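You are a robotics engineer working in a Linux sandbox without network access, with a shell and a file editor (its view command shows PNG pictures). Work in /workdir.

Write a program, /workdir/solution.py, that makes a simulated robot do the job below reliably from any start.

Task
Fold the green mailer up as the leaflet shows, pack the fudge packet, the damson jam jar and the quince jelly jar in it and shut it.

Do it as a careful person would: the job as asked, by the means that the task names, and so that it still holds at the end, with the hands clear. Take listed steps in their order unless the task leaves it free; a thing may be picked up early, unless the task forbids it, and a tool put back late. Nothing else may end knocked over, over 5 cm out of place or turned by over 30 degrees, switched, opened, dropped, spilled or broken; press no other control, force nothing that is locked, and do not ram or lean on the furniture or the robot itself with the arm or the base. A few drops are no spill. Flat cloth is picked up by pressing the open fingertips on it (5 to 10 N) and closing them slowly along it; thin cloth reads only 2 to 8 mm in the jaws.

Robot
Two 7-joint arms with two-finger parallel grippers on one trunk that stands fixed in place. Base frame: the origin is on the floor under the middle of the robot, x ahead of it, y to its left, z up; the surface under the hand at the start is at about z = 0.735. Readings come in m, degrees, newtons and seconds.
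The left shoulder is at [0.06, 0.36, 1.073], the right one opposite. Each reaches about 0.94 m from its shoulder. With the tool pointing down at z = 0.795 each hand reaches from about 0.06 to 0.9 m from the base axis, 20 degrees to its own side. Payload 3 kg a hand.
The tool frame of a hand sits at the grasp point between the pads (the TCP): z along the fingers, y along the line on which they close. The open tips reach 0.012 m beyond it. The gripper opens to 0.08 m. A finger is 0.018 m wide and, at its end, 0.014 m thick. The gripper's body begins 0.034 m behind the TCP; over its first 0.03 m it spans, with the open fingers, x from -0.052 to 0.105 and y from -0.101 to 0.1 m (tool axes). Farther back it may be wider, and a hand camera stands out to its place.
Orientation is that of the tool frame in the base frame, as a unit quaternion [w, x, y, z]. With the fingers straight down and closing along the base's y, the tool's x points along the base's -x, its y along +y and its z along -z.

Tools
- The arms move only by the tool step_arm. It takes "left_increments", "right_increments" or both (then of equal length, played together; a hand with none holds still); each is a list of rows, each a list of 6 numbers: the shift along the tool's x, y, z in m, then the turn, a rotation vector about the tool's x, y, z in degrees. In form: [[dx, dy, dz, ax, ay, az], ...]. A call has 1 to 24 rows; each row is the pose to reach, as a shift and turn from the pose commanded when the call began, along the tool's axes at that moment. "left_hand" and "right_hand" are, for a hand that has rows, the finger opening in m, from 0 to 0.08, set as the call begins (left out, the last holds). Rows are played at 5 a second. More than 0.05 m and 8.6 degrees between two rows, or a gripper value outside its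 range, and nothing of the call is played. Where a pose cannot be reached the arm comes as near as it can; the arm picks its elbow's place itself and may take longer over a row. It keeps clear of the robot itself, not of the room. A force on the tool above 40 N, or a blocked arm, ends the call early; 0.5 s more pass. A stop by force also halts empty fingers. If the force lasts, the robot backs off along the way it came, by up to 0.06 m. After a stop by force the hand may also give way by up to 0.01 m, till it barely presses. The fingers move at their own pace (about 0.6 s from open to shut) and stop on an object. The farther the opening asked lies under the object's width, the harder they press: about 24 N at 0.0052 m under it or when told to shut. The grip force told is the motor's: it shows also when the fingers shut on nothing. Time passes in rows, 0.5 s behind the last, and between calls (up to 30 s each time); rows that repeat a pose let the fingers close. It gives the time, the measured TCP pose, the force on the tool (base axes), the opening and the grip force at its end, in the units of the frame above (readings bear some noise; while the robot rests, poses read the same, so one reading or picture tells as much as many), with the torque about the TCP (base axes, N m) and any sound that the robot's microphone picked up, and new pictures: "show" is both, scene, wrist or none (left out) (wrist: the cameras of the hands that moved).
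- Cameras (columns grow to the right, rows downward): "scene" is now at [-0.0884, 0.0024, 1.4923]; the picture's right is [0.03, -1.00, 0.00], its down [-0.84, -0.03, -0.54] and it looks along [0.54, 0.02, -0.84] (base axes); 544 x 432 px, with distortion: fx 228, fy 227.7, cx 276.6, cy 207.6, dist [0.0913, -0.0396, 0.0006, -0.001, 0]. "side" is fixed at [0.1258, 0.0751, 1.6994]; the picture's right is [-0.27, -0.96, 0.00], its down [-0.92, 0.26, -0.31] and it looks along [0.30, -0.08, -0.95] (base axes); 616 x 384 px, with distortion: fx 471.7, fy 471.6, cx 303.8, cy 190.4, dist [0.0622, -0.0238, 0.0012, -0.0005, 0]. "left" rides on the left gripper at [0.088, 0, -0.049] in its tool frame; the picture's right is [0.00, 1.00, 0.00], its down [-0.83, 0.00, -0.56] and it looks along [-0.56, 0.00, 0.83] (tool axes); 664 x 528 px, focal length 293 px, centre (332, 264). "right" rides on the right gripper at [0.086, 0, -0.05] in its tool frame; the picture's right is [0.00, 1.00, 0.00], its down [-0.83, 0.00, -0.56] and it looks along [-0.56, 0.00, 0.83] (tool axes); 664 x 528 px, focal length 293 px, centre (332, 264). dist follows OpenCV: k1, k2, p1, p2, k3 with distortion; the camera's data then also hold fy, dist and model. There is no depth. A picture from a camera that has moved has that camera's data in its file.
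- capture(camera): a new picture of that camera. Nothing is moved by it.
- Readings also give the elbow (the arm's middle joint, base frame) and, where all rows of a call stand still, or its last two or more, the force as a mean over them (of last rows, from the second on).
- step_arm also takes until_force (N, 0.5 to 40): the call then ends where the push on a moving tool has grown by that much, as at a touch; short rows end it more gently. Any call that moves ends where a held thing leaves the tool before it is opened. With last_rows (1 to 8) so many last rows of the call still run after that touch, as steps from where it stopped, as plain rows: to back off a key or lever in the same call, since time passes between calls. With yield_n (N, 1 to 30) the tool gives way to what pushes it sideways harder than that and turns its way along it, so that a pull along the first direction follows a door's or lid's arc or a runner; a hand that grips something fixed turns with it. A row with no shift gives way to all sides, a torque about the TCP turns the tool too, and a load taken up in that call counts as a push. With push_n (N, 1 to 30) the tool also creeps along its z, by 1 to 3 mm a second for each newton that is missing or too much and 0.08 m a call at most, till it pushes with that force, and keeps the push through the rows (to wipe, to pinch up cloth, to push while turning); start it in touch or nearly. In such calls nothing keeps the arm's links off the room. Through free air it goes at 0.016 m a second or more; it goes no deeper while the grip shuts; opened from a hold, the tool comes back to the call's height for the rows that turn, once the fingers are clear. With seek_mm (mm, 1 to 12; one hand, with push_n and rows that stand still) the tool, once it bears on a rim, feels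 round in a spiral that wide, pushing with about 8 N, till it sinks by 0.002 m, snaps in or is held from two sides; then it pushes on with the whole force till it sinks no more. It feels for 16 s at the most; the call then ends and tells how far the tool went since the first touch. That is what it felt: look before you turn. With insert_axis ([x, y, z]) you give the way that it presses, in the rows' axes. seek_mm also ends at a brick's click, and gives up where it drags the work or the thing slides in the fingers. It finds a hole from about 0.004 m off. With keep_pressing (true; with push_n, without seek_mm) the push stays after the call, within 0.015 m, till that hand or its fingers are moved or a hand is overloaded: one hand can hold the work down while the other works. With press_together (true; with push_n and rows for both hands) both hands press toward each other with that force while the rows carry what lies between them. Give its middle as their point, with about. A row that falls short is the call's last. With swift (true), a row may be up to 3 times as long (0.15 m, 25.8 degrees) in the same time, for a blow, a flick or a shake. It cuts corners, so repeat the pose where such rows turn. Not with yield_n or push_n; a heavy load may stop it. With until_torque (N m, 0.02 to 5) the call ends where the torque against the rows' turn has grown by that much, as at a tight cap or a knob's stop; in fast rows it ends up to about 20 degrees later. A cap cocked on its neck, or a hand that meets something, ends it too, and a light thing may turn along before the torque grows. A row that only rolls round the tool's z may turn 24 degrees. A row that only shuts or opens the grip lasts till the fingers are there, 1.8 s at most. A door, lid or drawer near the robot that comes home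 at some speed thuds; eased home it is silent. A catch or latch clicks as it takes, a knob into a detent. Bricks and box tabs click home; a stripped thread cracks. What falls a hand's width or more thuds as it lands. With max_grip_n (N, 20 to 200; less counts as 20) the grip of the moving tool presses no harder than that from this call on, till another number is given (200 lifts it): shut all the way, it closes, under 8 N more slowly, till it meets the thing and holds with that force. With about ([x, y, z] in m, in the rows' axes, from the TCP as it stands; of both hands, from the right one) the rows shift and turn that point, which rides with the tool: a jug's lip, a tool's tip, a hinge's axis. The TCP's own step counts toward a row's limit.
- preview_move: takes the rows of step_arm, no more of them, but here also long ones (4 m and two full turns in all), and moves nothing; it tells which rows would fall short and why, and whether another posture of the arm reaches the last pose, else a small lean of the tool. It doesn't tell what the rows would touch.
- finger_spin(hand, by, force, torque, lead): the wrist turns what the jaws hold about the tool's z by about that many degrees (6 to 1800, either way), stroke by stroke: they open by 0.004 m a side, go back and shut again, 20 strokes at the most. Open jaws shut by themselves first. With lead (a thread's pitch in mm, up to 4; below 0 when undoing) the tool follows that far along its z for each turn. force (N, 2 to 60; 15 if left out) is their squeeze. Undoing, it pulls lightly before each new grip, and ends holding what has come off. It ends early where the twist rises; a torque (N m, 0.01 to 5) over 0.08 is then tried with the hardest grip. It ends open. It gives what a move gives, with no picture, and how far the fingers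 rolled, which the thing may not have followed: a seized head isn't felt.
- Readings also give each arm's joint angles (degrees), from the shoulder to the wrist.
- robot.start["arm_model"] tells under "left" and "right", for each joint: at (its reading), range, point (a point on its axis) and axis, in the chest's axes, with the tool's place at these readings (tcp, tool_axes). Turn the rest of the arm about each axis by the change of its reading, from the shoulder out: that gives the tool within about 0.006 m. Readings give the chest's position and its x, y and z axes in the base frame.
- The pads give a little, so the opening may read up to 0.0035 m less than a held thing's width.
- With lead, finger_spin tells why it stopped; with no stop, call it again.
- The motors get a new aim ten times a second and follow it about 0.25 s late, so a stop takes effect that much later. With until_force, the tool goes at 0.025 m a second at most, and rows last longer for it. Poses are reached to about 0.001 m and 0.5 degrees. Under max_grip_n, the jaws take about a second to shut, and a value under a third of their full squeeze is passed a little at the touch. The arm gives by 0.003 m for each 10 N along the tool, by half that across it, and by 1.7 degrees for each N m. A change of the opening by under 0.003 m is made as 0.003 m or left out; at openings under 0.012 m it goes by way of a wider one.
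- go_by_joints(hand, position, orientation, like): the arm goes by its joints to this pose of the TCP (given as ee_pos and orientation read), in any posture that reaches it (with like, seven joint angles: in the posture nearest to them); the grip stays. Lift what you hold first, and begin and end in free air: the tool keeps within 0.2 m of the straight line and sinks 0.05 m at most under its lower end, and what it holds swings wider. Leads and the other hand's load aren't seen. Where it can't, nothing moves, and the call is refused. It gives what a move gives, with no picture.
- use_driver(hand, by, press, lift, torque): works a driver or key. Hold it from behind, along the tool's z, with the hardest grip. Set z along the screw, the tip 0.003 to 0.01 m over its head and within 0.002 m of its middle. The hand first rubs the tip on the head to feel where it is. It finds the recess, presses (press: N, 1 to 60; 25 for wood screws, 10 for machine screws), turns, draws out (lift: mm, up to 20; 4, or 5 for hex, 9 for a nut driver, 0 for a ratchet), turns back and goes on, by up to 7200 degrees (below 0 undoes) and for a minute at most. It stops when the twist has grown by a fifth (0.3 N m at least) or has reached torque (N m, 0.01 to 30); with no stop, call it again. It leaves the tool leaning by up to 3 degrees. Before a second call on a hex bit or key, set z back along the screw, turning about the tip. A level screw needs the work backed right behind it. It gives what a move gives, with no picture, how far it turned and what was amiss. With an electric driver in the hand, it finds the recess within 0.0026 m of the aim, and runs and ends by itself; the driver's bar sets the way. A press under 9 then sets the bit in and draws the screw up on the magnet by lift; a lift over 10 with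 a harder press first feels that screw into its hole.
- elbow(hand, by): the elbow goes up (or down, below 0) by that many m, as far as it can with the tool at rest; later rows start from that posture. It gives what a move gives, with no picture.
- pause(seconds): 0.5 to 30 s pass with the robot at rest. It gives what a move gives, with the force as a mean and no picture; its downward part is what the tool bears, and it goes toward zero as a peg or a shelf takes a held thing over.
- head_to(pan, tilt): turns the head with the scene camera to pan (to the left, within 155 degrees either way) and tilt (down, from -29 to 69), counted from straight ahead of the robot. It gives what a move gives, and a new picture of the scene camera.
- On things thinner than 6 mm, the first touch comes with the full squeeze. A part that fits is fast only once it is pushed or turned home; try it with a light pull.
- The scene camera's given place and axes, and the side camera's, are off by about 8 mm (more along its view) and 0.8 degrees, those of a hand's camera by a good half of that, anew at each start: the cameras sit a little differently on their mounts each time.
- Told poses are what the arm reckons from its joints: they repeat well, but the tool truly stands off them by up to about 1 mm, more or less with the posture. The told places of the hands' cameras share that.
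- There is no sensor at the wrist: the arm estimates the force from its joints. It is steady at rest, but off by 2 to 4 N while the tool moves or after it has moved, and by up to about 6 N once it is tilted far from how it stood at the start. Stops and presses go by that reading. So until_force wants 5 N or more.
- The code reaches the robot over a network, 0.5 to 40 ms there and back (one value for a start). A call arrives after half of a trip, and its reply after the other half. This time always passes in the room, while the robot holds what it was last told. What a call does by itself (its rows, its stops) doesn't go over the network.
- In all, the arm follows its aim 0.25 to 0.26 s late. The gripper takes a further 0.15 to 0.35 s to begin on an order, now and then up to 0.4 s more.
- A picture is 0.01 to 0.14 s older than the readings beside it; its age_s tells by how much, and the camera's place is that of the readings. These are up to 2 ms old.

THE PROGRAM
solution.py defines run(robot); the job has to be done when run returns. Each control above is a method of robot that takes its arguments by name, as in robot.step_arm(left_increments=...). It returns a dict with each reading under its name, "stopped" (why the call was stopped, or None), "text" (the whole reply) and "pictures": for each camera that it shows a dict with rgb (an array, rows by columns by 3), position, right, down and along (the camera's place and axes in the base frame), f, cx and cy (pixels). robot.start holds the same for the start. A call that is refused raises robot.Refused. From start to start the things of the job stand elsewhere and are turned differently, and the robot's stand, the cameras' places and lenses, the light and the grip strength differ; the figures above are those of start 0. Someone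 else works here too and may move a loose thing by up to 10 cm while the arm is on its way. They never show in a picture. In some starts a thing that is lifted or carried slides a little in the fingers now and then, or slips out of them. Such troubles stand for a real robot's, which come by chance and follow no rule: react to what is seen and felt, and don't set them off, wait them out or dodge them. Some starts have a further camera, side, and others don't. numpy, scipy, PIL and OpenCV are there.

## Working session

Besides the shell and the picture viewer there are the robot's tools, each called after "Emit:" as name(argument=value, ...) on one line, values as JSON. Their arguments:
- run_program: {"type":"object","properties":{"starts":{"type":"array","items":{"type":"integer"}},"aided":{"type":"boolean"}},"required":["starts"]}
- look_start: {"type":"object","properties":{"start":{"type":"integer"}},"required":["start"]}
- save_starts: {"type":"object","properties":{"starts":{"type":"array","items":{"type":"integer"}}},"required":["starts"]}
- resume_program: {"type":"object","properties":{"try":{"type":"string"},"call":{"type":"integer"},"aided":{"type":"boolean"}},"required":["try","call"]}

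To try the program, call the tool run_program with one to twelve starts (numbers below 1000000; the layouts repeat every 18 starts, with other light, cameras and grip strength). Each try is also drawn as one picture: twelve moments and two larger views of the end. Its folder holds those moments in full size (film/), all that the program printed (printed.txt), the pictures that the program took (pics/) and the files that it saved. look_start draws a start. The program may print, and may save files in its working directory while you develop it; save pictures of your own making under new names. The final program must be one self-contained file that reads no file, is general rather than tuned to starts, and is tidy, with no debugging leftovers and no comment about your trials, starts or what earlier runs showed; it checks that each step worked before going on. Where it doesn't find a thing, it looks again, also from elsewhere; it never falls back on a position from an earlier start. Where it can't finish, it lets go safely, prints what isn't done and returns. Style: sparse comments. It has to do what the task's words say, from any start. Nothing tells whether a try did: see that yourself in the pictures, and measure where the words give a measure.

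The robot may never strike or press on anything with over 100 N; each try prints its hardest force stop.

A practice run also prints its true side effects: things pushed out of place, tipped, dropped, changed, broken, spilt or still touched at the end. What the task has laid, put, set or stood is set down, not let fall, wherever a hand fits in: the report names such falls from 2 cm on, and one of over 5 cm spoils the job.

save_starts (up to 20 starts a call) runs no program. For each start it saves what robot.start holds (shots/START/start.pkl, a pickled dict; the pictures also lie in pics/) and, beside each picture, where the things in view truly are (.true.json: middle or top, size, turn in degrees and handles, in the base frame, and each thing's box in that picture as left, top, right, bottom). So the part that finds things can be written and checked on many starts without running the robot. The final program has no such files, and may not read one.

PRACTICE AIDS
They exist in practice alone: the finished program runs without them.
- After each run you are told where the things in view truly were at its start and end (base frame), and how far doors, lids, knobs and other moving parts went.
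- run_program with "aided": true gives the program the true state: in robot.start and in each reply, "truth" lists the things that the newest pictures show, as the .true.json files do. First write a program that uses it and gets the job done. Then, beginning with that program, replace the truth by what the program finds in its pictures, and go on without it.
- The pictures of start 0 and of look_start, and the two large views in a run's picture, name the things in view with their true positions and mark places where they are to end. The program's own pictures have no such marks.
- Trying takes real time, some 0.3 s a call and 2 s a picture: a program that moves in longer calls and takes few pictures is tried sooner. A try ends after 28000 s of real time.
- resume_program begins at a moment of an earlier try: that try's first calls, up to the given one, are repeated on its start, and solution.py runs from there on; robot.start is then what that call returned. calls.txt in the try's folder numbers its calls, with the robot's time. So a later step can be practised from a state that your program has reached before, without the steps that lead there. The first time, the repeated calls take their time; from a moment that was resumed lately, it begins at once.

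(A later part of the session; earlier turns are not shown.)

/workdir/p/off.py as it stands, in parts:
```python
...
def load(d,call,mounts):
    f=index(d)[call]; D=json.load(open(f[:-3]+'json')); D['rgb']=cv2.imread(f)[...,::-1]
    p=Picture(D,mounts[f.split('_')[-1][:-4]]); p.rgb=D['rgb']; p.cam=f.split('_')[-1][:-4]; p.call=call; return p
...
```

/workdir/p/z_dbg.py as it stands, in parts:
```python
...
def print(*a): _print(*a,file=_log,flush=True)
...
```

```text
truly, parts that move: green mailer right lid wing turns from 90 (shut) to 0 (open) degrees: 0 at the start, 0 to 172 on the way, 95.3 at the end; green mailer left inner wall turns from 90 (shut) to 0 (open) degrees: -0 at the start, -0 to 116.9 on the way, 89.8 at the end; green mailer right back ear turns from 90 (shut) to 0 (open) degrees: 0 at the start, 0 to 133.2 on the way, 89.4 at the end; green mailer left wall top turns from 90 (shut) to 0 (open) degrees: -0 at the start, -0 to 89.7 on the way, 89.5 at the end; green mailer left outer wall turns from 90 (shut) to 0 (open) degrees: -0 at the start, -0.2 to 111.8 on the way, 89.6 at the end; green mailer lid turns from 90 (shut) to 0 (open) degrees: -0 at the start, -1.7 to 91.5 on the way, 91.5 at the end; green mailer right wall top turns from 90 (shut) to 0 (open) degrees: -0 at the start, -0 to 99 on the way, 90.3 at the end; green mailer right inner wall turns from 90 (shut) to 0 (open) degrees: -0 at the start, -0 to 111.8 on the way, 89.1 at the end
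The mailer is folded, packed and shut.

start 125: the program ran to its end; ended at 973 s after 531 calls; force stops 1, the hardest at 40 N; side effects: none; picture: runs/191_start125/film.png
truly, at the start (base frame, m): green mailer middle [0.43, -0.011, 0.736], turned 144.0 degrees; fudge packet middle [0.54, -0.23, 0.744], turned 41.0 degrees; green mailer inside top [0.428, -0.014, 0.738], turned 144.0 degrees; damson jam jar middle [0.357, 0.265, 0.755], turned -58.0 degrees; quince jelly jar middle [0.308, 0.168, 0.755], turned -4.0 degrees; green mailer left inner wall middle [0.585, -0.124, 0.736], turned to -0.0 degrees (shut 90.0, open 0.0); green mailer left wall top middle [0.557, -0.104, 0.736], turned to -0.0 degrees (shut 90.0, open 0.0); green mailer left back ear middle [0.471, -0.139, 0.736], turned to 0.0 degrees (shut 90.0, open 0.0); green mailer left outer wall middle [0.529, -0.083, 0.736], turned to -0.0 degrees (shut 90.0, open 0.0); green mailer left lid wing middle [0.419, -0.2, 0.736], turned to 0.0 degrees (shut 90.0, open 0.0); leaflet middle [0.813, 0.021, 0.868], turned -91.0 degrees; green mailer front wall middle [0.478, 0.054, 0.736], turned to 0.0 degrees (shut 90.0, open 0.0); green mailer left front ear middle [0.565, -0.011, 0.736], turned to -0.0 degrees (shut 90.0, open 0.0); green mailer right front ear middle [0.389, 0.117, 0.736], turned to -0.0 degrees (shut 90.0, open 0.0); green mailer back wall middle [0.383, -0.076, 0.736], turned to -0.0 degrees (shut 90.0, open 0.0); green mailer lid middle [0.336, -0.139, 0.736], turned to -0.0 degrees (shut 90.0, open 0.0)
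truly, at the end (base frame, m): green mailer middle [0.467, 0.008, 0.736], turned 86.0 degrees; fudge packet middle [0.459, -0.033, 0.747], turned 0.0 degrees; green mailer inside top [0.463, 0.009, 0.738], turned 86.0 degrees; damson jam jar middle [0.481, 0.04, 0.758], turned -98.0 degrees; quince jelly jar middle [0.447, 0.01, 0.758], turned -9.0 degrees; green mailer left wall top middle [0.46, -0.079, 0.8], turned to 89.7 degrees (shut 90.0, open 0.0); green mailer right wall top middle [0.473, 0.096, 0.8], turned to 90.4 degrees (shut 90.0, open 0.0); green mailer left outer wall middle [0.46, -0.082, 0.768], turned to 89.6 degrees (shut 90.0, open 0.0); green mailer right outer wall middle [0.473, 0.099, 0.768], turned to 89.6 degrees (shut 90.0, open 0.0); green mailer left front ear middle [0.488, -0.081, 0.767], turned to 89.4 degrees (shut 90.0, open 0.0); green mailer left lid wing middle [0.459, -0.07, 0.774], turned to 90.9 degrees (shut 90.0, open 0.0); green mailer left inner wall middle [0.461, -0.075, 0.769], turned to 89.6 degrees (shut 90.0, open 0.0); green mailer right back ear middle [0.446, 0.098, 0.766], turned to 89.4 degrees (shut 90.0, open 0.0); green mailer right inner wall middle [0.473, 0.092, 0.769], turned to 89.0 degrees (shut 90.0, open 0.0); green mailer right lid wing middle [0.471, 0.086, 0.774], turned to 94.1 degrees (shut 90.0, open 0.0); green mailer left back ear middle [0.433, -0.077, 0.766], turned to 89.4 degrees (shut 90.0, open 0.0)
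truly, parts that move: green mailer left inner wall turns from 90 (shut) to 0 (open) degrees: -0 at the start, -0 to 116.3 on the way, 89.6 at the end; green mailer left wall top turns from 90 (shut) to 0 (open) degrees: -0 at the start, -0 to 90 on the way, 89.7 at the end; green mailer left back ear turns from 90 (shut) to 0 (open) degrees: 0 at the start, 0 to 134.1 on the way, 89.4 at the end; green mailer left outer wall turns from 90 (shut) to 0 (open) degrees: -0 at the start, -0 to 112 on the way, 89.6 at the end; green mailer left lid wing turns from 90 (shut) to 0 (open) degrees: 0 at the start, -0.3 to 154.1 on the way, 90.9 at the end; green mailer front wall turns from 90 (shut) to 0 (open) degrees: 0 at the start, -14.2 to 105.3 on the way, 89.2 at the end; green mailer left front ear turns from 90 (shut) to 0 (open) degrees: -0 at the start, -0 to 155.8 on the way, 89.4 at the end; green mailer right front ear turns from 90 (shut) to 0 (open) degrees: -0 at the start, -0 to 157.6 on the way, 89.8 at the end
The mailer is folded, packed and shut.

start 126: the program ran to its end; ended at 927 s after 502 calls; force stops 0; side effects: none; picture: runs/191_start126/film.png
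truly, at the start (base frame, m): green mailer middle [0.356, -0.044, 0.736], turned -61.0 degrees; fudge packet middle [0.535, -0.258, 0.744], turned -79.0 degrees; green mailer inside top [0.359, -0.042, 0.738], turned -61.0 degrees; damson jam jar middle [0.29, 0.311, 0.755], turned 96.0 degrees; quince jelly jar middle [0.527, 0.223, 0.755], turned 25.0 degrees; green mailer left lid wing middle [0.445, 0.123, 0.736], turned to 0.0 degrees (shut 90.0, open 0.0); green mailer tuck flap middle [0.561, 0.071, 0.736], turned to -0.0 degrees (shut 90.0, open 0.0); green mailer right inner wall middle [0.449, -0.211, 0.736], turned to -0.0 degrees (shut 90.0, open 0.0); leaflet middle [0.75, -0.106, 0.868], turned -99.0 degrees; green mailer right wall top middle [0.433, -0.181, 0.736], turned to -0.0 degrees (shut 90.0, open 0.0); green mailer lid middle [0.495, 0.034, 0.736], turned to -0.0 degrees (shut 90.0, open 0.0); green mailer right back ear middle [0.478, -0.1, 0.736], turned to 0.0 degrees (shut 90.0, open 0.0); green mailer left back ear middle [0.372, 0.09, 0.736], turned to 0.0 degrees (shut 90.0, open 0.0); green mailer right outer wall middle [0.416, -0.151, 0.736], turned to -0.0 degrees (shut 90.0, open 0.0); green mailer right lid wing middle [0.545, -0.055, 0.736], turned to 0.0 degrees (shut 90.0, open 0.0); green mailer right front ear middle [0.34, -0.177, 0.736], turned to -0.0 degrees (shut 90.0, open 0.0)
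truly, at the end (base frame, m): green mailer middle [0.463, 0.013, 0.736], turned 88.0 degrees; fudge packet middle [0.456, -0.029, 0.747], turned 4.0 degrees; green mailer inside top [0.459, 0.013, 0.738], turned 88.0 degrees; damson jam jar middle [0.479, 0.045, 0.758], turned 57.0 degrees; quince jelly jar middle [0.443, 0.014, 0.758], turned 23.0 degrees; green mailer right wall top middle [0.466, 0.101, 0.8], turned to 90.3 degrees (shut 90.0, open 0.0); green mailer left wall top middle [0.46, -0.074, 0.8], turned to 88.9 degrees (shut 90.0, open 0.0); green mailer right outer wall middle [0.466, 0.104, 0.768], turned to 89.6 degrees (shut 90.0, open 0.0); green mailer right inner wall middle [0.466, 0.097, 0.769], turned to 89.1 degrees (shut 90.0, open 0.0); green mailer right lid wing middle [0.464, 0.091, 0.774], turned to 93.7 degrees (shut 90.0, open 0.0); green mailer right front ear middle [0.494, 0.1, 0.767], turned to 89.4 degrees (shut 90.0, open 0.0); green mailer left outer wall middle [0.46, -0.078, 0.768], turned to 89.6 degrees (shut 90.0, open 0.0); green mailer right back ear middle [0.439, 0.102, 0.766], turned to 89.4 degrees (shut 90.0, open 0.0); green mailer left front ear middle [0.488, -0.075, 0.767], turned to 89.4 degrees (shut 90.0, open 0.0); green mailer left lid wing middle [0.458, -0.066, 0.774], turned to 89.5 degrees (shut 90.0, open 0.0); green mailer left inner wall middle [0.46, -0.071, 0.769], turned to 90.5 degrees (shut 90.0, open 0.0)
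truly, parts that move: green mailer left lid wing turns from 90 (shut) to 0 (open) degrees: 0 at the start, -0.3 to 156.3 on the way, 89.5 at the end; green mailer tuck flap turns from 90 (shut) to 0 (open) degrees: -0 at the start, -0.7 to 116.7 on the way, 88.1 at the end; green mailer right inner wall turns from 90 (shut) to 0 (open) degrees: -0 at the start, -0 to 112 on the way, 89.1 at the end; green mailer right wall top turns from 90 (shut) to 0 (open) degrees: -0 at the start, -0 to 99.1 on the way, 90.3 at the end; green mailer lid turns from 90 (shut) to 0 (open) degrees: -0 at the start, -1.9 to 91.5 on the way, 91.5 at the end; green mailer right back ear turns from 90 (shut) to 0 (open) degrees: 0 at the start, 0 to 134.2 on the way, 89.4 at the end; green mailer left back ear turns from 90 (shut) to 0 (open) degrees: 0 at the start, 0 to 133.8 on the way, 89.4 at the end; green mailer right outer wall turns from 90 (shut) to 0 (open) degrees: -0 at the start, -0 to 112.2 on the way, 89.6 at the end
The mailer is folded, packed and shut.

start 127: the program ran to its end; ended at 903 s after 486 calls; force stops 0; side effects: none; picture: runs/191_start127/film.png
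truly, at the start (base frame, m): green mailer middle [0.423, 0.028, 0.736], turned -27.0 degrees; fudge packet middle [0.382, -0.292, 0.744], turned 75.0 degrees; green mailer inside top [0.425, 0.032, 0.738], turned -27.0 degrees; damson jam jar middle [0.384, 0.289, 0.755], turned 81.0 degrees; quince jelly jar middle [0.621, 0.231, 0.755], turned 76.0 degrees; green mailer right front ear middle [0.485, -0.091, 0.736], turned to -0.0 degrees (shut 90.0, open 0.0); green mailer right inner wall middle [0.594, -0.058, 0.736], turned to -0.0 degrees (shut 90.0, open 0.0); green mailer right wall top middle [0.564, -0.043, 0.736], turned to -0.0 degrees (shut 90.0, open 0.0); green mailer right outer wall middle [0.533, -0.027, 0.736], turned to -0.0 degrees (shut 90.0, open 0.0); green mailer front wall middle [0.387, -0.043, 0.736], turned to 0.0 degrees (shut 90.0, open 0.0); green mailer right back ear middle [0.556, 0.05, 0.736], turned to -0.0 degrees (shut 90.0, open 0.0); green mailer tuck flap middle [0.529, 0.238, 0.737], turned to -0.0 degrees (shut 90.0, open 0.0); green mailer lid middle [0.495, 0.171, 0.737], turned to 0.0 degrees (shut 90.0, open 0.0); leaflet middle [0.771, 0.111, 0.868], turned -93.0 degrees; green mailer right lid wing middle [0.586, 0.124, 0.737], turned to 0.0 degrees (shut 90.0, open 0.0); green mailer left lid wing middle [0.404, 0.216, 0.737], turned to -0.0 degrees (shut 90.0, open 0.0)
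truly, at the end (base frame, m): green mailer middle [0.465, 0.008, 0.736], turned 86.0 degrees; fudge packet middle [0.455, -0.034, 0.747], turned -4.0 degrees; green mailer inside top [0.461, 0.008, 0.738], turned 86.0 degrees; damson jam jar middle [0.479, 0.04, 0.758], turned 40.0 degrees; quince jelly jar middle [0.446, 0.009, 0.758], turned 73.0 degrees; green mailer left wall top middle [0.459, -0.079, 0.8], turned to 88.5 degrees (shut 90.0, open 0.0); green mailer right wall top middle [0.471, 0.096, 0.8], turned to 90.2 degrees (shut 90.0, open 0.0); green mailer left outer wall middle [0.459, -0.083, 0.768], turned to 89.6 degrees (shut 90.0, open 0.0); green mailer right outer wall middle [0.472, 0.099, 0.768], turned to 89.6 degrees (shut 90.0, open 0.0); green mailer left front ear middle [0.487, -0.081, 0.767], turned to 89.4 degrees (shut 90.0, open 0.0); green mailer left lid wing middle [0.458, -0.071, 0.774], turned to 89.1 degrees (shut 90.0, open 0.0); green mailer left inner wall middle [0.459, -0.076, 0.769], turned to 90.8 degrees (shut 90.0, open 0.0); green mailer right back ear middle [0.444, 0.097, 0.766], turned to 89.4 degrees (shut 90.0, open 0.0); green mailer right inner wall middle [0.471, 0.092, 0.769], turned to 89.1 degrees (shut 90.0, open 0.0); green mailer right lid wing middle [0.469, 0.086, 0.774], turned to 94.2 degrees (shut 90.0, open 0.0); green mailer left back ear middle [0.432, -0.077, 0.766], turned to 89.4 degrees (shut 90.0, open 0.0)
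truly, parts that move: green mailer right front ear turns from 90 (shut) to 0 (open) degrees: -0 at the start, -0 to 156.4 on the way, 89.4 at the end; green mailer right inner wall turns from 90 (shut) to 0 (open) degrees: -0 at the start, -0 to 111.5 on the way, 89.1 at the end; green mailer right wall top turns from 90 (shut) to 0 (open) degrees: -0 at the start, -0 to 99.4 on the way, 90.2 at the end; green mailer right outer wall turns from 90 (shut) to 0 (open) degrees: -0 at the start, -0 to 112.8 on the way, 89.6 at the end; green mailer front wall turns from 90 (shut) to 0 (open) degrees: 0 at the start, -13.5 to 105.4 on the way, 89.2 at the end; green mailer right back ear turns from 90 (shut) to 0 (open) degrees: -0 at the start, -0 to 134 on the way, 89.4 at the end; green mailer tuck flap turns from 90 (shut) to 0 (open) degrees: -0 at the start, -0.5 to 118 on the way, 88.1 at the end; green mailer lid turns from 90 (shut) to 0 (open) degrees: 0 at the start, -2 to 91.5 on the way, 91.5 at the end
The mailer is folded, packed and shut.

start 128: the program ran to its end; ended at 933 s after 513 calls; force stops 0; side effects: none; picture: runs/191_start128/film.png
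truly, at the start (base frame, m): green mailer middle [0.464, -0.002, 0.736], turned -85.0 degrees; fudge packet middle [0.623, -0.192, 0.744], turned -12.0 degrees; green mailer inside top [0.468, -0.002, 0.738], turned -85.0 degrees; damson jam jar middle [0.587, 0.189, 0.755], turned -38.0 degrees; quince jelly jar middle [0.36, 0.197, 0.755], turned 64.0 degrees; green mailer right inner wall middle [0.481, -0.193, 0.736], turned to -0.0 degrees (shut 90.0, open 0.0); green mailer right wall top middle [0.478, -0.159, 0.736], turned to -0.0 degrees (shut 90.0, open 0.0); green mailer right outer wall middle [0.475, -0.124, 0.736], turned to -0.0 degrees (shut 90.0, open 0.0); green mailer right front ear middle [0.395, -0.118, 0.736], turned to -0.0 degrees (shut 90.0, open 0.0); green mailer right back ear middle [0.553, -0.104, 0.736], turned to 0.0 degrees (shut 90.0, open 0.0); green mailer right lid wing middle [0.632, -0.091, 0.736], turned to 0.0 degrees (shut 90.0, open 0.0); green mailer front wall middle [0.384, -0.009, 0.736], turned to 0.0 degrees (shut 90.0, open 0.0); green mailer back wall middle [0.545, 0.005, 0.736], turned to -0.0 degrees (shut 90.0, open 0.0); green mailer left lid wing middle [0.614, 0.114, 0.736], turned to 0.0 degrees (shut 90.0, open 0.0); green mailer left inner wall middle [0.448, 0.188, 0.736], turned to -0.0 degrees (shut 90.0, open 0.0); green mailer left back ear middle [0.534, 0.113, 0.736], turned to 0.0 degrees (shut 90.0, open 0.0)
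truly, at the end (base frame, m): green mailer middle [0.461, 0.012, 0.736], turned 88.0 degrees; fudge packet middle [0.453, -0.031, 0.747], turned -1.0 degrees; green mailer inside top [0.457, 0.012, 0.738], turned 88.0 degrees; damson jam jar middle [0.444, 0.012, 0.758], turned -44.0 degrees; quince jelly jar middle [0.474, 0.044, 0.758], turned 25.0 degrees; green mailer right wall top middle [0.464, 0.1, 0.799], turned to 90.5 degrees (shut 90.0, open 0.0); green mailer left wall top middle [0.457, -0.076, 0.8], turned to 89.1 degrees (shut 90.0, open 0.0); green mailer right outer wall middle [0.464, 0.103, 0.768], turned to 89.6 degrees (shut 90.0, open 0.0); green mailer left outer wall middle [0.457, -0.079, 0.768], turned to 89.6 degrees (shut 90.0, open 0.0); green mailer right lid wing middle [0.462, 0.091, 0.774], turned to 92.2 degrees (shut 90.0, open 0.0); green mailer right inner wall middle [0.464, 0.096, 0.769], turned to 88.9 degrees (shut 90.0, open 0.0); green mailer right front ear middle [0.492, 0.098, 0.767], turned to 89.8 degrees (shut 90.0, open 0.0); green mailer right back ear middle [0.437, 0.101, 0.766], turned to 89.4 degrees (shut 90.0, open 0.0); green mailer left front ear middle [0.485, -0.077, 0.767], turned to 89.4 degrees (shut 90.0, open 0.0); green mailer left lid wing middle [0.456, -0.067, 0.774], turned to 91.6 degrees (shut 90.0, open 0.0); green mailer left inner wall middle [0.457, -0.072, 0.769], turned to 90.2 degrees (shut 90.0, open 0.0)
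truly, parts that move: green mailer right inner wall turns from 90 (shut) to 0 (open) degrees: -0 at the start, -0 to 110.8 on the way, 88.9 at the end; green mailer right wall top turns from 90 (shut) to 0 (open) degrees: -0 at the start, -0.2 to 99.1 on the way, 90.5 at the end; green mailer right outer wall turns from 90 (shut) to 0 (open) degrees: -0 at the start, -0 to 112.2 on the way, 89.6 at the end; green mailer right front ear turns from 90 (shut) to 0 (open) degrees: -0 at the start, -0 to 155.7 on the way, 89.8 at the end; green mailer right back ear turns from 90 (shut) to 0 (open) degrees: 0 at the start, 0 to 134.3 on the way, 89.4 at the end; green mailer right lid wing turns from 90 (shut) to 0 (open) degrees: 0 at the start, 0 to 172 on the way, 92.2 at the end; green mailer front wall turns from 90 (shut) to 0 (open) degrees: 0 at the start, -13.9 to 105 on the way, 89.2 at the end; green mailer back wall turns from 90 (shut) to 0 (open) degrees: -0 at the start, -0 to 115.5 on the way, 91.2 at the end
The mailer is folded, packed and shut.

start 129: the program ran to its end; ended at 971 s after 536 calls; force stops 0; side effects: none; picture: runs/191_start129/film.png
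truly, at the start (base frame, m): green mailer middle [0.577, 0.192, 0.736], turned -150.0 degrees; fudge packet middle [0.508, -0.2, 0.744], turned -143.0 degrees; green mailer inside top [0.579, 0.188, 0.738], turned -150.0 degrees; damson jam jar middle [0.594, 0.442, 0.755], turned 93.0 degrees; quince jelly jar middle [0.45, 0.423, 0.755], turned 147.0 degrees; green mailer tuck flap middle [0.695, -0.011, 0.736], turned to -0.0 degrees (shut 90.0, open 0.0); green mailer lid middle [0.657, 0.054, 0.736], turned to -0.0 degrees (shut 90.0, open 0.0); green mailer right lid wing middle [0.569, 0.003, 0.736], turned to 0.0 degrees (shut 90.0, open 0.0); green mailer left lid wing middle [0.746, 0.106, 0.736], turned to 0.0 degrees (shut 90.0, open 0.0); green mailer back wall middle [0.618, 0.122, 0.736], turned to -0.0 degrees (shut 90.0, open 0.0); green mailer right back ear middle [0.523, 0.069, 0.736], turned to 0.0 degrees (shut 90.0, open 0.0); green mailer front wall middle [0.536, 0.261, 0.736], turned to 0.0 degrees (shut 90.0, open 0.0); green mailer left back ear middle [0.711, 0.178, 0.736], turned to 0.0 degrees (shut 90.0, open 0.0); leaflet middle [0.901, 0.175, 0.868], turned -101.0 degrees; green mailer left front ear middle [0.631, 0.315, 0.736], turned to -0.0 degrees (shut 90.0, open 0.0); green mailer right front ear middle [0.443, 0.205, 0.736], turned to -0.0 degrees (shut 90.0, open 0.0)
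truly, at the end (base frame, m): green mailer middle [0.461, 0.013, 0.736], turned 84.0 degrees; fudge packet middle [0.453, -0.03, 0.747], turned 179.0 degrees; green mailer inside top [0.457, 0.014, 0.738], turned 84.0 degrees; damson jam jar middle [0.445, 0.013, 0.758], turned 43.0 degrees; quince jelly jar middle [0.477, 0.045, 0.758], turned 105.0 degrees; green mailer right wall top middle [0.47, 0.101, 0.8], turned to 90.3 degrees (shut 90.0, open 0.0); green mailer left wall top middle [0.453, -0.074, 0.8], turned to 88.5 degrees (shut 90.0, open 0.0); green mailer right outer wall middle [0.47, 0.104, 0.768], turned to 89.6 degrees (shut 90.0, open 0.0); green mailer right back ear middle [0.443, 0.103, 0.766], turned to 89.4 degrees (shut 90.0, open 0.0); green mailer right inner wall middle [0.47, 0.097, 0.769], turned to 89.0 degrees (shut 90.0, open 0.0); green mailer right lid wing middle [0.467, 0.091, 0.774], turned to 94.7 degrees (shut 90.0, open 0.0); green mailer left outer wall middle [0.453, -0.077, 0.768], turned to 89.6 degrees (shut 90.0, open 0.0); green mailer right front ear middle [0.498, 0.098, 0.767], turned to 89.5 degrees (shut 90.0, open 0.0); green mailer left front ear middle [0.481, -0.077, 0.767], turned to 89.4 degrees (shut 90.0, open 0.0); green mailer left lid wing middle [0.452, -0.065, 0.774], turned to 91.3 degrees (shut 90.0, open 0.0); green mailer left inner wall middle [0.453, -0.07, 0.769], turned to 90.8 degrees (shut 90.0, open 0.0)
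truly, parts that move: green mailer tuck flap turns from 90 (shut) to 0 (open) degrees: -0 at the start, -0 to 116.2 on the way, 88.1 at the end; green mailer lid turns from 90 (shut) to 0 (open) degrees: -0 at the start, -2 to 91.5 on the way, 91.5 at the end; green mailer right lid wing turns from 90 (shut) to 0 (open) degrees: 0 at the start, 0 to 172 on the way, 94.7 at the end; green mailer left lid wing turns from 90 (shut) to 0 (open) degrees: 0 at the start, -0.4 to 153.5 on the way, 91.3 at the end; green mailer back wall turns from 90 (shut) to 0 (open) degrees: -0 at the start, -0 to 114.7 on the way, 91.2 at the end; green mailer right back ear turns from 90 (shut) to 0 (open) degrees: 0 at the start, 0 to 133.3 on the way, 89.4 at the end; green mailer front wall turns from 90 (shut) to 0 (open) degrees: 0 at the start, -13.2 to 105 on the way, 89.2 at the end; green mailer left back ear turns from 90 (shut) to 0 (open) degrees: 0 at the start, 0 to 134.3 on the way, 89.4 at the end
The mailer is folded, packed and shut.

start 130: the program ran to its end; ended at 916 s after 504 calls; force stops 0; side effects: none; picture: runs/191_start130/film.png
truly, at the start (base frame, m): green mailer middle [0.458, 0.042, 0.736], turned 40.0 degrees; fudge packet middle [0.344, -0.242, 0.744], turned 117.0 degrees; green mailer inside top [0.455, 0.046, 0.738], turned 40.0 degrees; damson jam jar middle [0.414, 0.286, 0.755], turned -87.0 degrees; quince jelly jar middle [0.563, 0.285, 0.755], turned -8.0 degrees; green mailer left front ear middle [0.424, -0.088, 0.736], turned to -0.0 degrees (shut 90.0, open 0.0); green mailer front wall middle [0.509, -0.019, 0.736], turned to 0.0 degrees (shut 90.0, open 0.0); green mailer left outer wall middle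 [0.363, -0.036, 0.736], turned to -0.0 degrees (shut 90.0, open 0.0); green mailer left wall top middle [0.336, -0.058, 0.736], turned to -0.0 degrees (shut 90.0, open 0.0); green mailer right lid wing middle [0.435, 0.23, 0.736], turned to 0.0 degrees (shut 90.0, open 0.0); green mailer right front ear middle [0.592, 0.051, 0.736], turned to -0.0 degrees (shut 90.0, open 0.0); green mailer left inner wall middle [0.31, -0.079, 0.736], turned to -0.0 degrees (shut 90.0, open 0.0); green mailer right back ear middle [0.491, 0.173, 0.736], turned to 0.0 degrees (shut 90.0, open 0.0); green mailer left back ear middle [0.324, 0.034, 0.736], turned to 0.0 degrees (shut 90.0, open 0.0); green mailer right inner wall middle [0.605, 0.164, 0.736], turned to -0.0 degrees (shut 90.0, open 0.0); green mailer back wall middle [0.406, 0.105, 0.736], turned to -0.0 degrees (shut 90.0, open 0.0)
truly, at the end (base frame, m): green mailer middle [0.468, 0.013, 0.736], turned 85.0 degrees; fudge packet middle [0.458, -0.029, 0.747], turned 178.0 degrees; green mailer inside top [0.464, 0.014, 0.738], turned 85.0 degrees; damson jam jar middle [0.484, 0.045, 0.758], turned -129.0 degrees; quince jelly jar middle [0.448, 0.014, 0.758], turned -14.0 degrees; green mailer right wall top middle [0.475, 0.101, 0.799], turned to 90.7 degrees (shut 90.0, open 0.0); green mailer left wall top middle [0.461, -0.074, 0.8], turned to 89.6 degrees (shut 90.0, open 0.0); green mailer right outer wall middle [0.476, 0.104, 0.768], turned to 89.6 degrees (shut 90.0, open 0.0); green mailer right back ear middle [0.448, 0.103, 0.766], turned to 89.4 degrees (shut 90.0, open 0.0); green mailer left outer wall middle [0.461, -0.077, 0.768], turned to 89.6 degrees (shut 90.0, open 0.0); green mailer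 right inner wall middle [0.475, 0.097, 0.769], turned to 88.7 degrees (shut 90.0, open 0.0); green mailer right lid wing middle [0.473, 0.091, 0.774], turned to 95.6 degrees (shut 90.0, open 0.0); green mailer left front ear middle [0.489, -0.076, 0.767], turned to 89.4 degrees (shut 90.0, open 0.0); green mailer right front ear middle [0.503, 0.098, 0.767], turned to 89.5 degrees (shut 90.0, open 0.0); green mailer left lid wing middle [0.46, -0.065, 0.774], turned to 91.4 degrees (shut 90.0, open 0.0); green mailer left inner wall middle [0.461, -0.07, 0.769], turned to 89.7 degrees (shut 90.0, open 0.0)
truly, parts that move: green mailer left front ear turns from 90 (shut) to 0 (open) degrees: -0 at the start, -0 to 155.8 on the way, 89.4 at the end; green mailer front wall turns from 90 (shut) to 0 (open) degrees: 0 at the start, -13.7 to 104.8 on the way, 89.2 at the end; green mailer left outer wall turns from 90 (shut) to 0 (open) degrees: -0 at the start, -0 to 112.1 on the way, 89.6 at the end; green mailer left wall top turns from 90 (shut) to 0 (open) degrees: -0 at the start, -0.1 to 89.9 on the way, 89.6 at the end; green mailer right lid wing turns from 90 (shut) to 0 (open) degrees: 0 at the start, 0 to 172 on the way, 95.6 at the end; green mailer right front ear turns from 90 (shut) to 0 (open) degrees: -0 at the start, -0 to 157 on the way, 89.5 at the end; green mailer left inner wall turns from 90 (shut) to 0 (open) degrees: -0 at the start, -0 to 118 on the way, 89.7 at the end; green mailer right back ear turns from 90 (shut) to 0 (open) degrees: 0 at the start, 0 to 133.9 on the way, 89.4 at the end
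The mailer is folded, packed and shut.

start 131: the program ran to its end; ended at 915 s after 508 calls; force stops 0; side effects: none; picture: runs/191_start131/film.png
truly, at the start (base frame, m): green mailer middle [0.445, 0.077, 0.736], turned 137.0 degrees; fudge packet middle [0.32, -0.264, 0.744], turned 107.0 degrees; green mailer inside top [0.443, 0.074, 0.738], turned 137.0 degrees; damson jam jar middle [0.309, 0.464, 0.755], turned 128.0 degrees; quince jelly jar middle [0.446, 0.378, 0.755], turned -121.0 degrees; leaflet middle [0.779, 0.13, 0.868], turned -84.0 degrees; green mailer left inner wall middle [0.585, -0.054, 0.736], turned to -0.0 degrees (shut 90.0, open 0.0); green mailer left wall top middle [0.56, -0.031, 0.736], turned to -0.0 degrees (shut 90.0, open 0.0); green mailer left front ear middle [0.579, 0.06, 0.736], turned to -0.0 degrees (shut 90.0, open 0.0); green mailer left outer wall middle [0.535, -0.007, 0.736], turned to -0.0 degrees (shut 90.0, open 0.0); green mailer left back ear middle [0.471, -0.055, 0.736], turned to 0.0 degrees (shut 90.0, open 0.0); green mailer front wall middle [0.5, 0.136, 0.736], turned to 0.0 degrees (shut 90.0, open 0.0); green mailer right front ear middle [0.42, 0.209, 0.736], turned to -0.0 degrees (shut 90.0, open 0.0); green mailer left lid wing middle [0.411, -0.109, 0.736], turned to 0.0 degrees (shut 90.0, open 0.0); green mailer back wall middle [0.39, 0.018, 0.736], turned to -0.0 degrees (shut 90.0, open 0.0); green mailer right wall top middle [0.331, 0.185, 0.736], turned to -0.0 degrees (shut 90.0, open 0.0)
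truly, at the end (base frame, m): green mailer middle [0.468, 0.011, 0.736], turned 85.0 degrees; fudge packet middle [0.458, -0.032, 0.747], turned 178.0 degrees; green mailer inside top [0.464, 0.011, 0.738], turned 85.0 degrees; damson jam jar middle [0.484, 0.042, 0.758], turned 88.0 degrees; quince jelly jar middle [0.45, 0.011, 0.758], turned -171.0 degrees; green mailer right wall top middle [0.475, 0.098, 0.8], turned to 90.4 degrees (shut 90.0, open 0.0); green mailer left wall top middle [0.462, -0.077, 0.8], turned to 89.6 degrees (shut 90.0, open 0.0); green mailer right outer wall middle [0.476, 0.101, 0.768], turned to 89.6 degrees (shut 90.0, open 0.0); green mailer left outer wall middle [0.461, -0.08, 0.768], turned to 89.6 degrees (shut 90.0, open 0.0); green mailer right back ear middle [0.448, 0.1, 0.766], turned to 89.4 degrees (shut 90.0, open 0.0); green mailer left front ear middle [0.489, -0.079, 0.767], turned to 89.4 degrees (shut 90.0, open 0.0); green mailer right inner wall middle [0.475, 0.094, 0.769], turned to 89.0 degrees (shut 90.0, open 0.0); green mailer right lid wing middle [0.473, 0.088, 0.775], turned to 95.9 degrees (shut 90.0, open 0.0); green mailer left lid wing middle [0.46, -0.068, 0.774], turned to 91.5 degrees (shut 90.0, open 0.0); green mailer left inner wall middle [0.462, -0.073, 0.769], turned to 89.7 degrees (shut 90.0, open 0.0); green mailer right front ear middle [0.503, 0.096, 0.767], turned to 89.6 degrees (shut 90.0, open 0.0)
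truly, parts that move: green mailer left inner wall turns from 90 (shut) to 0 (open) degrees: -0 at the start, -0 to 117.8 on the way, 89.7 at the end; green mailer left wall top turns from 90 (shut) to 0 (open) degrees: -0 at the start, -0.2 to 89.9 on the way, 89.6 at the end; green mailer left front ear turns from 90 (shut) to 0 (open) degrees: -0 at the start, -0 to 155.5 on the way, 89.4 at the end; green mailer left outer wall turns from 90 (shut) to 0 (open) degrees: -0 at the start, -0.1 to 112 on the way, 89.6 at the end; green mailer left back ear turns from 90 (shut) to 0 (open) degrees: 0 at the start, 0 to 134.6 on the way, 89.4 at the end; green mailer front wall turns from 90 (shut) to 0 (open) degrees: 0 at the start, -13.6 to 105.1 on the way, 89.2 at the end; green mailer right front ear turns from 90 (shut) to 0 (open) degrees: -0 at the start, -0 to 156.1 on the way, 89.6 at the end; green mailer left lid wing turns from 90 (shut) to 0 (open) degrees: 0 at the start, -0.3 to 155.1 on the way, 91.5 at the end
The mailer is folded, packed and shut.

start 132: the program ran to its end; ended at 959 s after 539 calls; force stops 0; side effects: none; picture: runs/191_start132/film.png
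truly, at the start (base frame, m): green mailer middle [0.438, 0.028, 0.736], turned -96.0 degrees; fudge packet middle [0.539, -0.376, 0.744], turned 52.0 degrees; green mailer inside top [0.442, 0.028, 0.738], turned -96.0 degrees; damson jam jar middle [0.504, 0.373, 0.755], turned 26.0 degrees; quince jelly jar middle [0.562, 0.22, 0.755], turned -138.0 degrees; green mailer left inner wall middle [0.457, 0.218, 0.736], turned to -0.0 degrees (shut 90.0, open 0.0); green mailer left wall top middle [0.453, 0.185, 0.736], turned to -0.0 degrees (shut 90.0, open 0.0); green mailer left outer wall middle [0.45, 0.15, 0.736], turned to -0.0 degrees (shut 90.0, open 0.0); green mailer left back ear middle [0.527, 0.129, 0.736], turned to 0.0 degrees (shut 90.0, open 0.0); green mailer right lid wing middle [0.587, -0.089, 0.736], turned to 0.0 degrees (shut 90.0, open 0.0); green mailer left front ear middle [0.37, 0.144, 0.736], turned to -0.0 degrees (shut 90.0, open 0.0); green mailer right back ear middle [0.506, -0.088, 0.736], turned to 0.0 degrees (shut 90.0, open 0.0); green mailer left lid wing middle [0.606, 0.115, 0.736], turned to 0.0 degrees (shut 90.0, open 0.0); green mailer right inner wall middle [0.42, -0.162, 0.736], turned to -0.0 degrees (shut 90.0, open 0.0); green mailer right wall top middle [0.423, -0.129, 0.736], turned to -0.0 degrees (shut 90.0, open 0.0); green mailer right outer wall middle [0.426, -0.094, 0.736], turned to -0.0 degrees (shut 90.0, open 0.0)
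truly, at the end (base frame, m): green mailer middle [0.461, 0.008, 0.736], turned 87.0 degrees; fudge packet middle [0.453, -0.037, 0.747], turned 3.0 degrees; green mailer inside top [0.457, 0.008, 0.738], turned 87.0 degrees; damson jam jar middle [0.474, 0.038, 0.758], turned -9.0 degrees; quince jelly jar middle [0.442, 0.006, 0.758], turned -141.0 degrees; green mailer left wall top middle [0.457, -0.08, 0.8], turned to 88.7 degrees (shut 90.0, open 0.0); green mailer right wall top middle [0.465, 0.096, 0.8], turned to 90.1 degrees (shut 90.0, open 0.0); green mailer left outer wall middle [0.457, -0.083, 0.768], turned to 89.6 degrees (shut 90.0, open 0.0); green mailer right outer wall middle [0.465, 0.099, 0.768], turned to 89.6 degrees (shut 90.0, open 0.0); green mailer left front ear middle [0.485, -0.081, 0.767], turned to 89.4 degrees (shut 90.0, open 0.0); green mailer left lid wing middle [0.455, -0.071, 0.774], turned to 91.3 degrees (shut 90.0, open 0.0); green mailer left inner wall middle [0.457, -0.076, 0.769], turned to 90.6 degrees (shut 90.0, open 0.0); green mailer right inner wall middle [0.465, 0.092, 0.769], turned to 89.2 degrees (shut 90.0, open 0.0); green mailer right lid wing middle [0.462, 0.086, 0.774], turned to 93.9 degrees (shut 90.0, open 0.0); green mailer right back ear middle [0.438, 0.097, 0.766], turned to 89.4 degrees (shut 90.0, open 0.0); green mailer right front ear middle [0.493, 0.094, 0.767], turned to 89.5 degrees (shut 90.0, open 0.0)
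truly, parts that move: green mailer left inner wall turns from 90 (shut) to 0 (open) degrees: -0 at the start, -0 to 119 on the way, 90.6 at the end; green mailer left wall top turns from 90 (shut) to 0 (open) degrees: -0 at the start, -0.3 to 89.6 on the way, 88.7 at the end; green mailer left outer wall turns from 90 (shut) to 0 (open) degrees: -0 at the start, -0.6 to 112.9 on the way, 89.6 at the end; green mailer left back ear turns from 90 (shut) to 0 (open) degrees: 0 at the start, 0 to 134.7 on the way, 89.4 at the end; green mailer right lid wing turns from 90 (shut) to 0 (open) degrees: 0 at the start, 0 to 172 on the way, 93.9 at the end; green mailer left front ear turns from 90 (shut) to 0 (open) degrees: -0 at the start, -0 to 156.5 on the way, 89.4 at the end; green mailer right back ear turns from 90 (shut) to 0 (open) degrees: 0 at the start, 0 to 133.7 on the way, 89.4 at the end; green mailer left lid wing turns from 90 (shut) to 0 (open) degrees: 0 at the start, -0.4 to 153.8 on the way, 91.3 at the end
The mailer is folded, packed and shut.

start 133: the program ran to its end; ended at 943 s after 527 calls; force stops 0; side effects: none; picture: runs/191_start133/film.png
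truly, at the start (base frame, m): green mailer middle [0.478, 0.077, 0.736], turned -85.0 degrees; fudge packet middle [0.514, -0.33, 0.744], turned -1.0 degrees; green mailer inside top [0.482, 0.078, 0.738], turned -85.0 degrees; damson jam jar middle [0.391, 0.252, 0.755], turned -52.0 degrees; quince jelly jar middle [0.541, 0.461, 0.755], turned -59.0 degrees; green mailer left inner wall middle [0.463, 0.268, 0.736], turned to -0.0 degrees (shut 90.0, open 0.0); green mailer left wall top middle [0.466, 0.234, 0.736], turned to -0.0 degrees (shut 90.0, open 0.0); green mailer left outer wall middle [0.469, 0.2, 0.736], turned to -0.0 degrees (shut 90.0, open 0.0); green mailer left front ear middle [0.391, 0.18, 0.736], turned to -0.0 degrees (shut 90.0, open 0.0); green mailer left back ear middle [0.548, 0.192, 0.736], turned to 0.0 degrees (shut 90.0, open 0.0); green mailer right lid wing middle [0.645, -0.012, 0.736], turned to 0.0 degrees (shut 90.0, open 0.0); green mailer right inner wall middle [0.494, -0.113, 0.736], turned to -0.0 degrees (shut 90.0, open 0.0); green mailer right back ear middle [0.566, -0.025, 0.736], turned to 0.0 degrees (shut 90.0, open 0.0); green mailer right wall top middle [0.491, -0.079, 0.736], turned to -0.0 degrees (shut 90.0, open 0.0); green mailer right outer wall middle [0.488, -0.045, 0.736], turned to -0.0 degrees (shut 90.0, open 0.0); green mailer left lid wing middle [0.629, 0.192, 0.736], turned to 0.0 degrees (shut 90.0, open 0.0)
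truly, at the end (base frame, m): green mailer middle [0.47, 0.021, 0.736], turned 88.0 degrees; green mailer inside top [0.466, 0.021, 0.738], turned 88.0 degrees; damson jam jar middle [0.485, 0.052, 0.758], turned -82.0 degrees; green mailer right wall top middle [0.473, 0.108, 0.8], turned to 90.1 degrees (shut 90.0, open 0.0); green mailer left wall top middle [0.466, -0.067, 0.8], turned to 88.7 degrees (shut 90.0, open 0.0); green mailer right outer wall middle [0.473, 0.112, 0.768], turned to 89.6 degrees (shut 90.0, open 0.0); green mailer right lid wing middle [0.471, 0.099, 0.774], turned to 93.1 degrees (shut 90.0, open 0.0); green mailer right inner wall middle [0.473, 0.104, 0.769], turned to 89.2 degrees (shut 90.0, open 0.0); green mailer right back ear middle [0.446, 0.109, 0.766], turned to 89.4 degrees (shut 90.0, open 0.0); green mailer right front ear middle [0.501, 0.107, 0.767], turned to 89.8 degrees (shut 90.0, open 0.0); green mailer left outer wall middle [0.466, -0.07, 0.768], turned to 89.6 degrees (shut 90.0, open 0.0); green mailer left front ear middle [0.494, -0.068, 0.767], turned to 89.4 degrees (shut 90.0, open 0.0); green mailer left lid wing middle [0.464, -0.058, 0.774], turned to 91.2 degrees (shut 90.0, open 0.0); green mailer left inner wall middle [0.466, -0.063, 0.769], turned to 90.7 degrees (shut 90.0, open 0.0); green mailer left back ear middle [0.439, -0.066, 0.766], turned to 89.4 degrees (shut 90.0, open 0.0); green mailer lid middle [0.469, 0.021, 0.797], turned to 91.5 degrees (shut 90.0, open 0.0)
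truly, parts that move: green mailer left inner wall turns from 90 (shut) to 0 (open) degrees: -0 at the start, -0 to 118.7 on the way, 90.7 at the end; green mailer left wall top turns from 90 (shut) to 0 (open) degrees: -0 at the start, -0.2 to 89.4 on the way, 88.7 at the end; green mailer left outer wall turns from 90 (shut) to 0 (open) degrees: -0 at the start, -0.1 to 111.9 on the way, 89.6 at the end; green mailer left front ear turns from 90 (shut) to 0 (open) degrees: -0 at the start, -0 to 155.4 on the way, 89.4 at the end; green mailer left back ear turns from 90 (shut) to 0 (open) degrees: 0 at the start, 0 to 133.7 on the way, 89.4 at the end; green mailer right lid wing turns from 90 (shut) to 0 (open) degrees: 0 at the start, 0 to 172 on the way, 93.1 at the end; green mailer right inner wall turns from 90 (shut) to 0 (open) degrees: -0 at the start, -0 to 111.8 on the way, 89.2 at the end; green mailer right back ear turns from 90 (shut) to 0 (open) degrees: 0 at the start, 0 to 132.7 on the way, 89.4 at the end
The mailer is folded, packed and shut.
```

```bash
cd /workdir; cmp solution.py sol_clean5.py && echo same; tail -42 runs/191_start123/calls.txt | awk '{printf "%s:%s:%s  ", $1,$2,substr($4,1,4)} END{print ""}'; ls runs/191_start123/pics | grep png | tail -12 | tr '\n' ' '; ls runs/191_start123/film; for f in $(ls runs/191_start123/pics/*right.json | tail -6); do python3 -c "
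import json,sys; d=json.load(open('$f')); print('$f'[-14:],d['position'],d['along'])"; done
```

```text
same
331:637.5:step  332:638.4:step  333:641.9:go_b  334:643.6:step  335:644.6:step  336:645.7:step  337:646.8:step  338:648.0:step  339:649.0:step  340:650.1:step  341:650.9:step  342:653.6:step  343:655.3:step  344:656.2:step  345:661.3:go_b  346:661.3:capt  347:661.3:capt  348:661.3:capt  349:667.8:go_b  350:669.0:step  351:669.7:step  352:669.7:capt  353:670.6:step  354:670.6:capt  355:671.4:step  356:674.1:step  357:679.4:step  358:681.5:step  359:682.2:step  360:683.4:step  361:684.1:go_b  362:684.9:step  363:685.5:step  364:685.6:capt  365:689.4:step  366:691.3:step  367:693.0:step  368:694.0:go_b  369:695.3:step  370:697.0:step  371:697.9:step  372:699.6:step  
252_scene.png 274_right.png 275_scene.png 337_left.png 338_right.png 339_scene.png 382_left.png 383_right.png 384_scene.png 388_right.png 390_right.png 400_right.png 00_0s.png
01_26s.png
02_75s.png
03_113s.png
04_151s.png
05_204s.png
06_253s.png
07_354s.png
08_489s.png
09_592s.png
10_661s.png
11_700s.png
274_right.json [0.4703, -0.2505, 1.0395] [-0.0014, 0.5115, -0.8593]
338_right.json [0.4701, -0.251, 1.0387] [-0.0009, 0.5132, -0.8582]
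383_right.json [0.4702, -0.2504, 1.0385] [0.0023, 0.5111, -0.8595]
388_right.json [0.6629, -0.3198, 0.8692] [-0.8124, -0.0016, -0.5831]
390_right.json [0.6584, -0.3197, 0.8246] [-0.8125, -0.0023, -0.583]
400_right.json [0.6601, -0.3194, 0.8692] [-0.811, 0.0004, -0.585]
```

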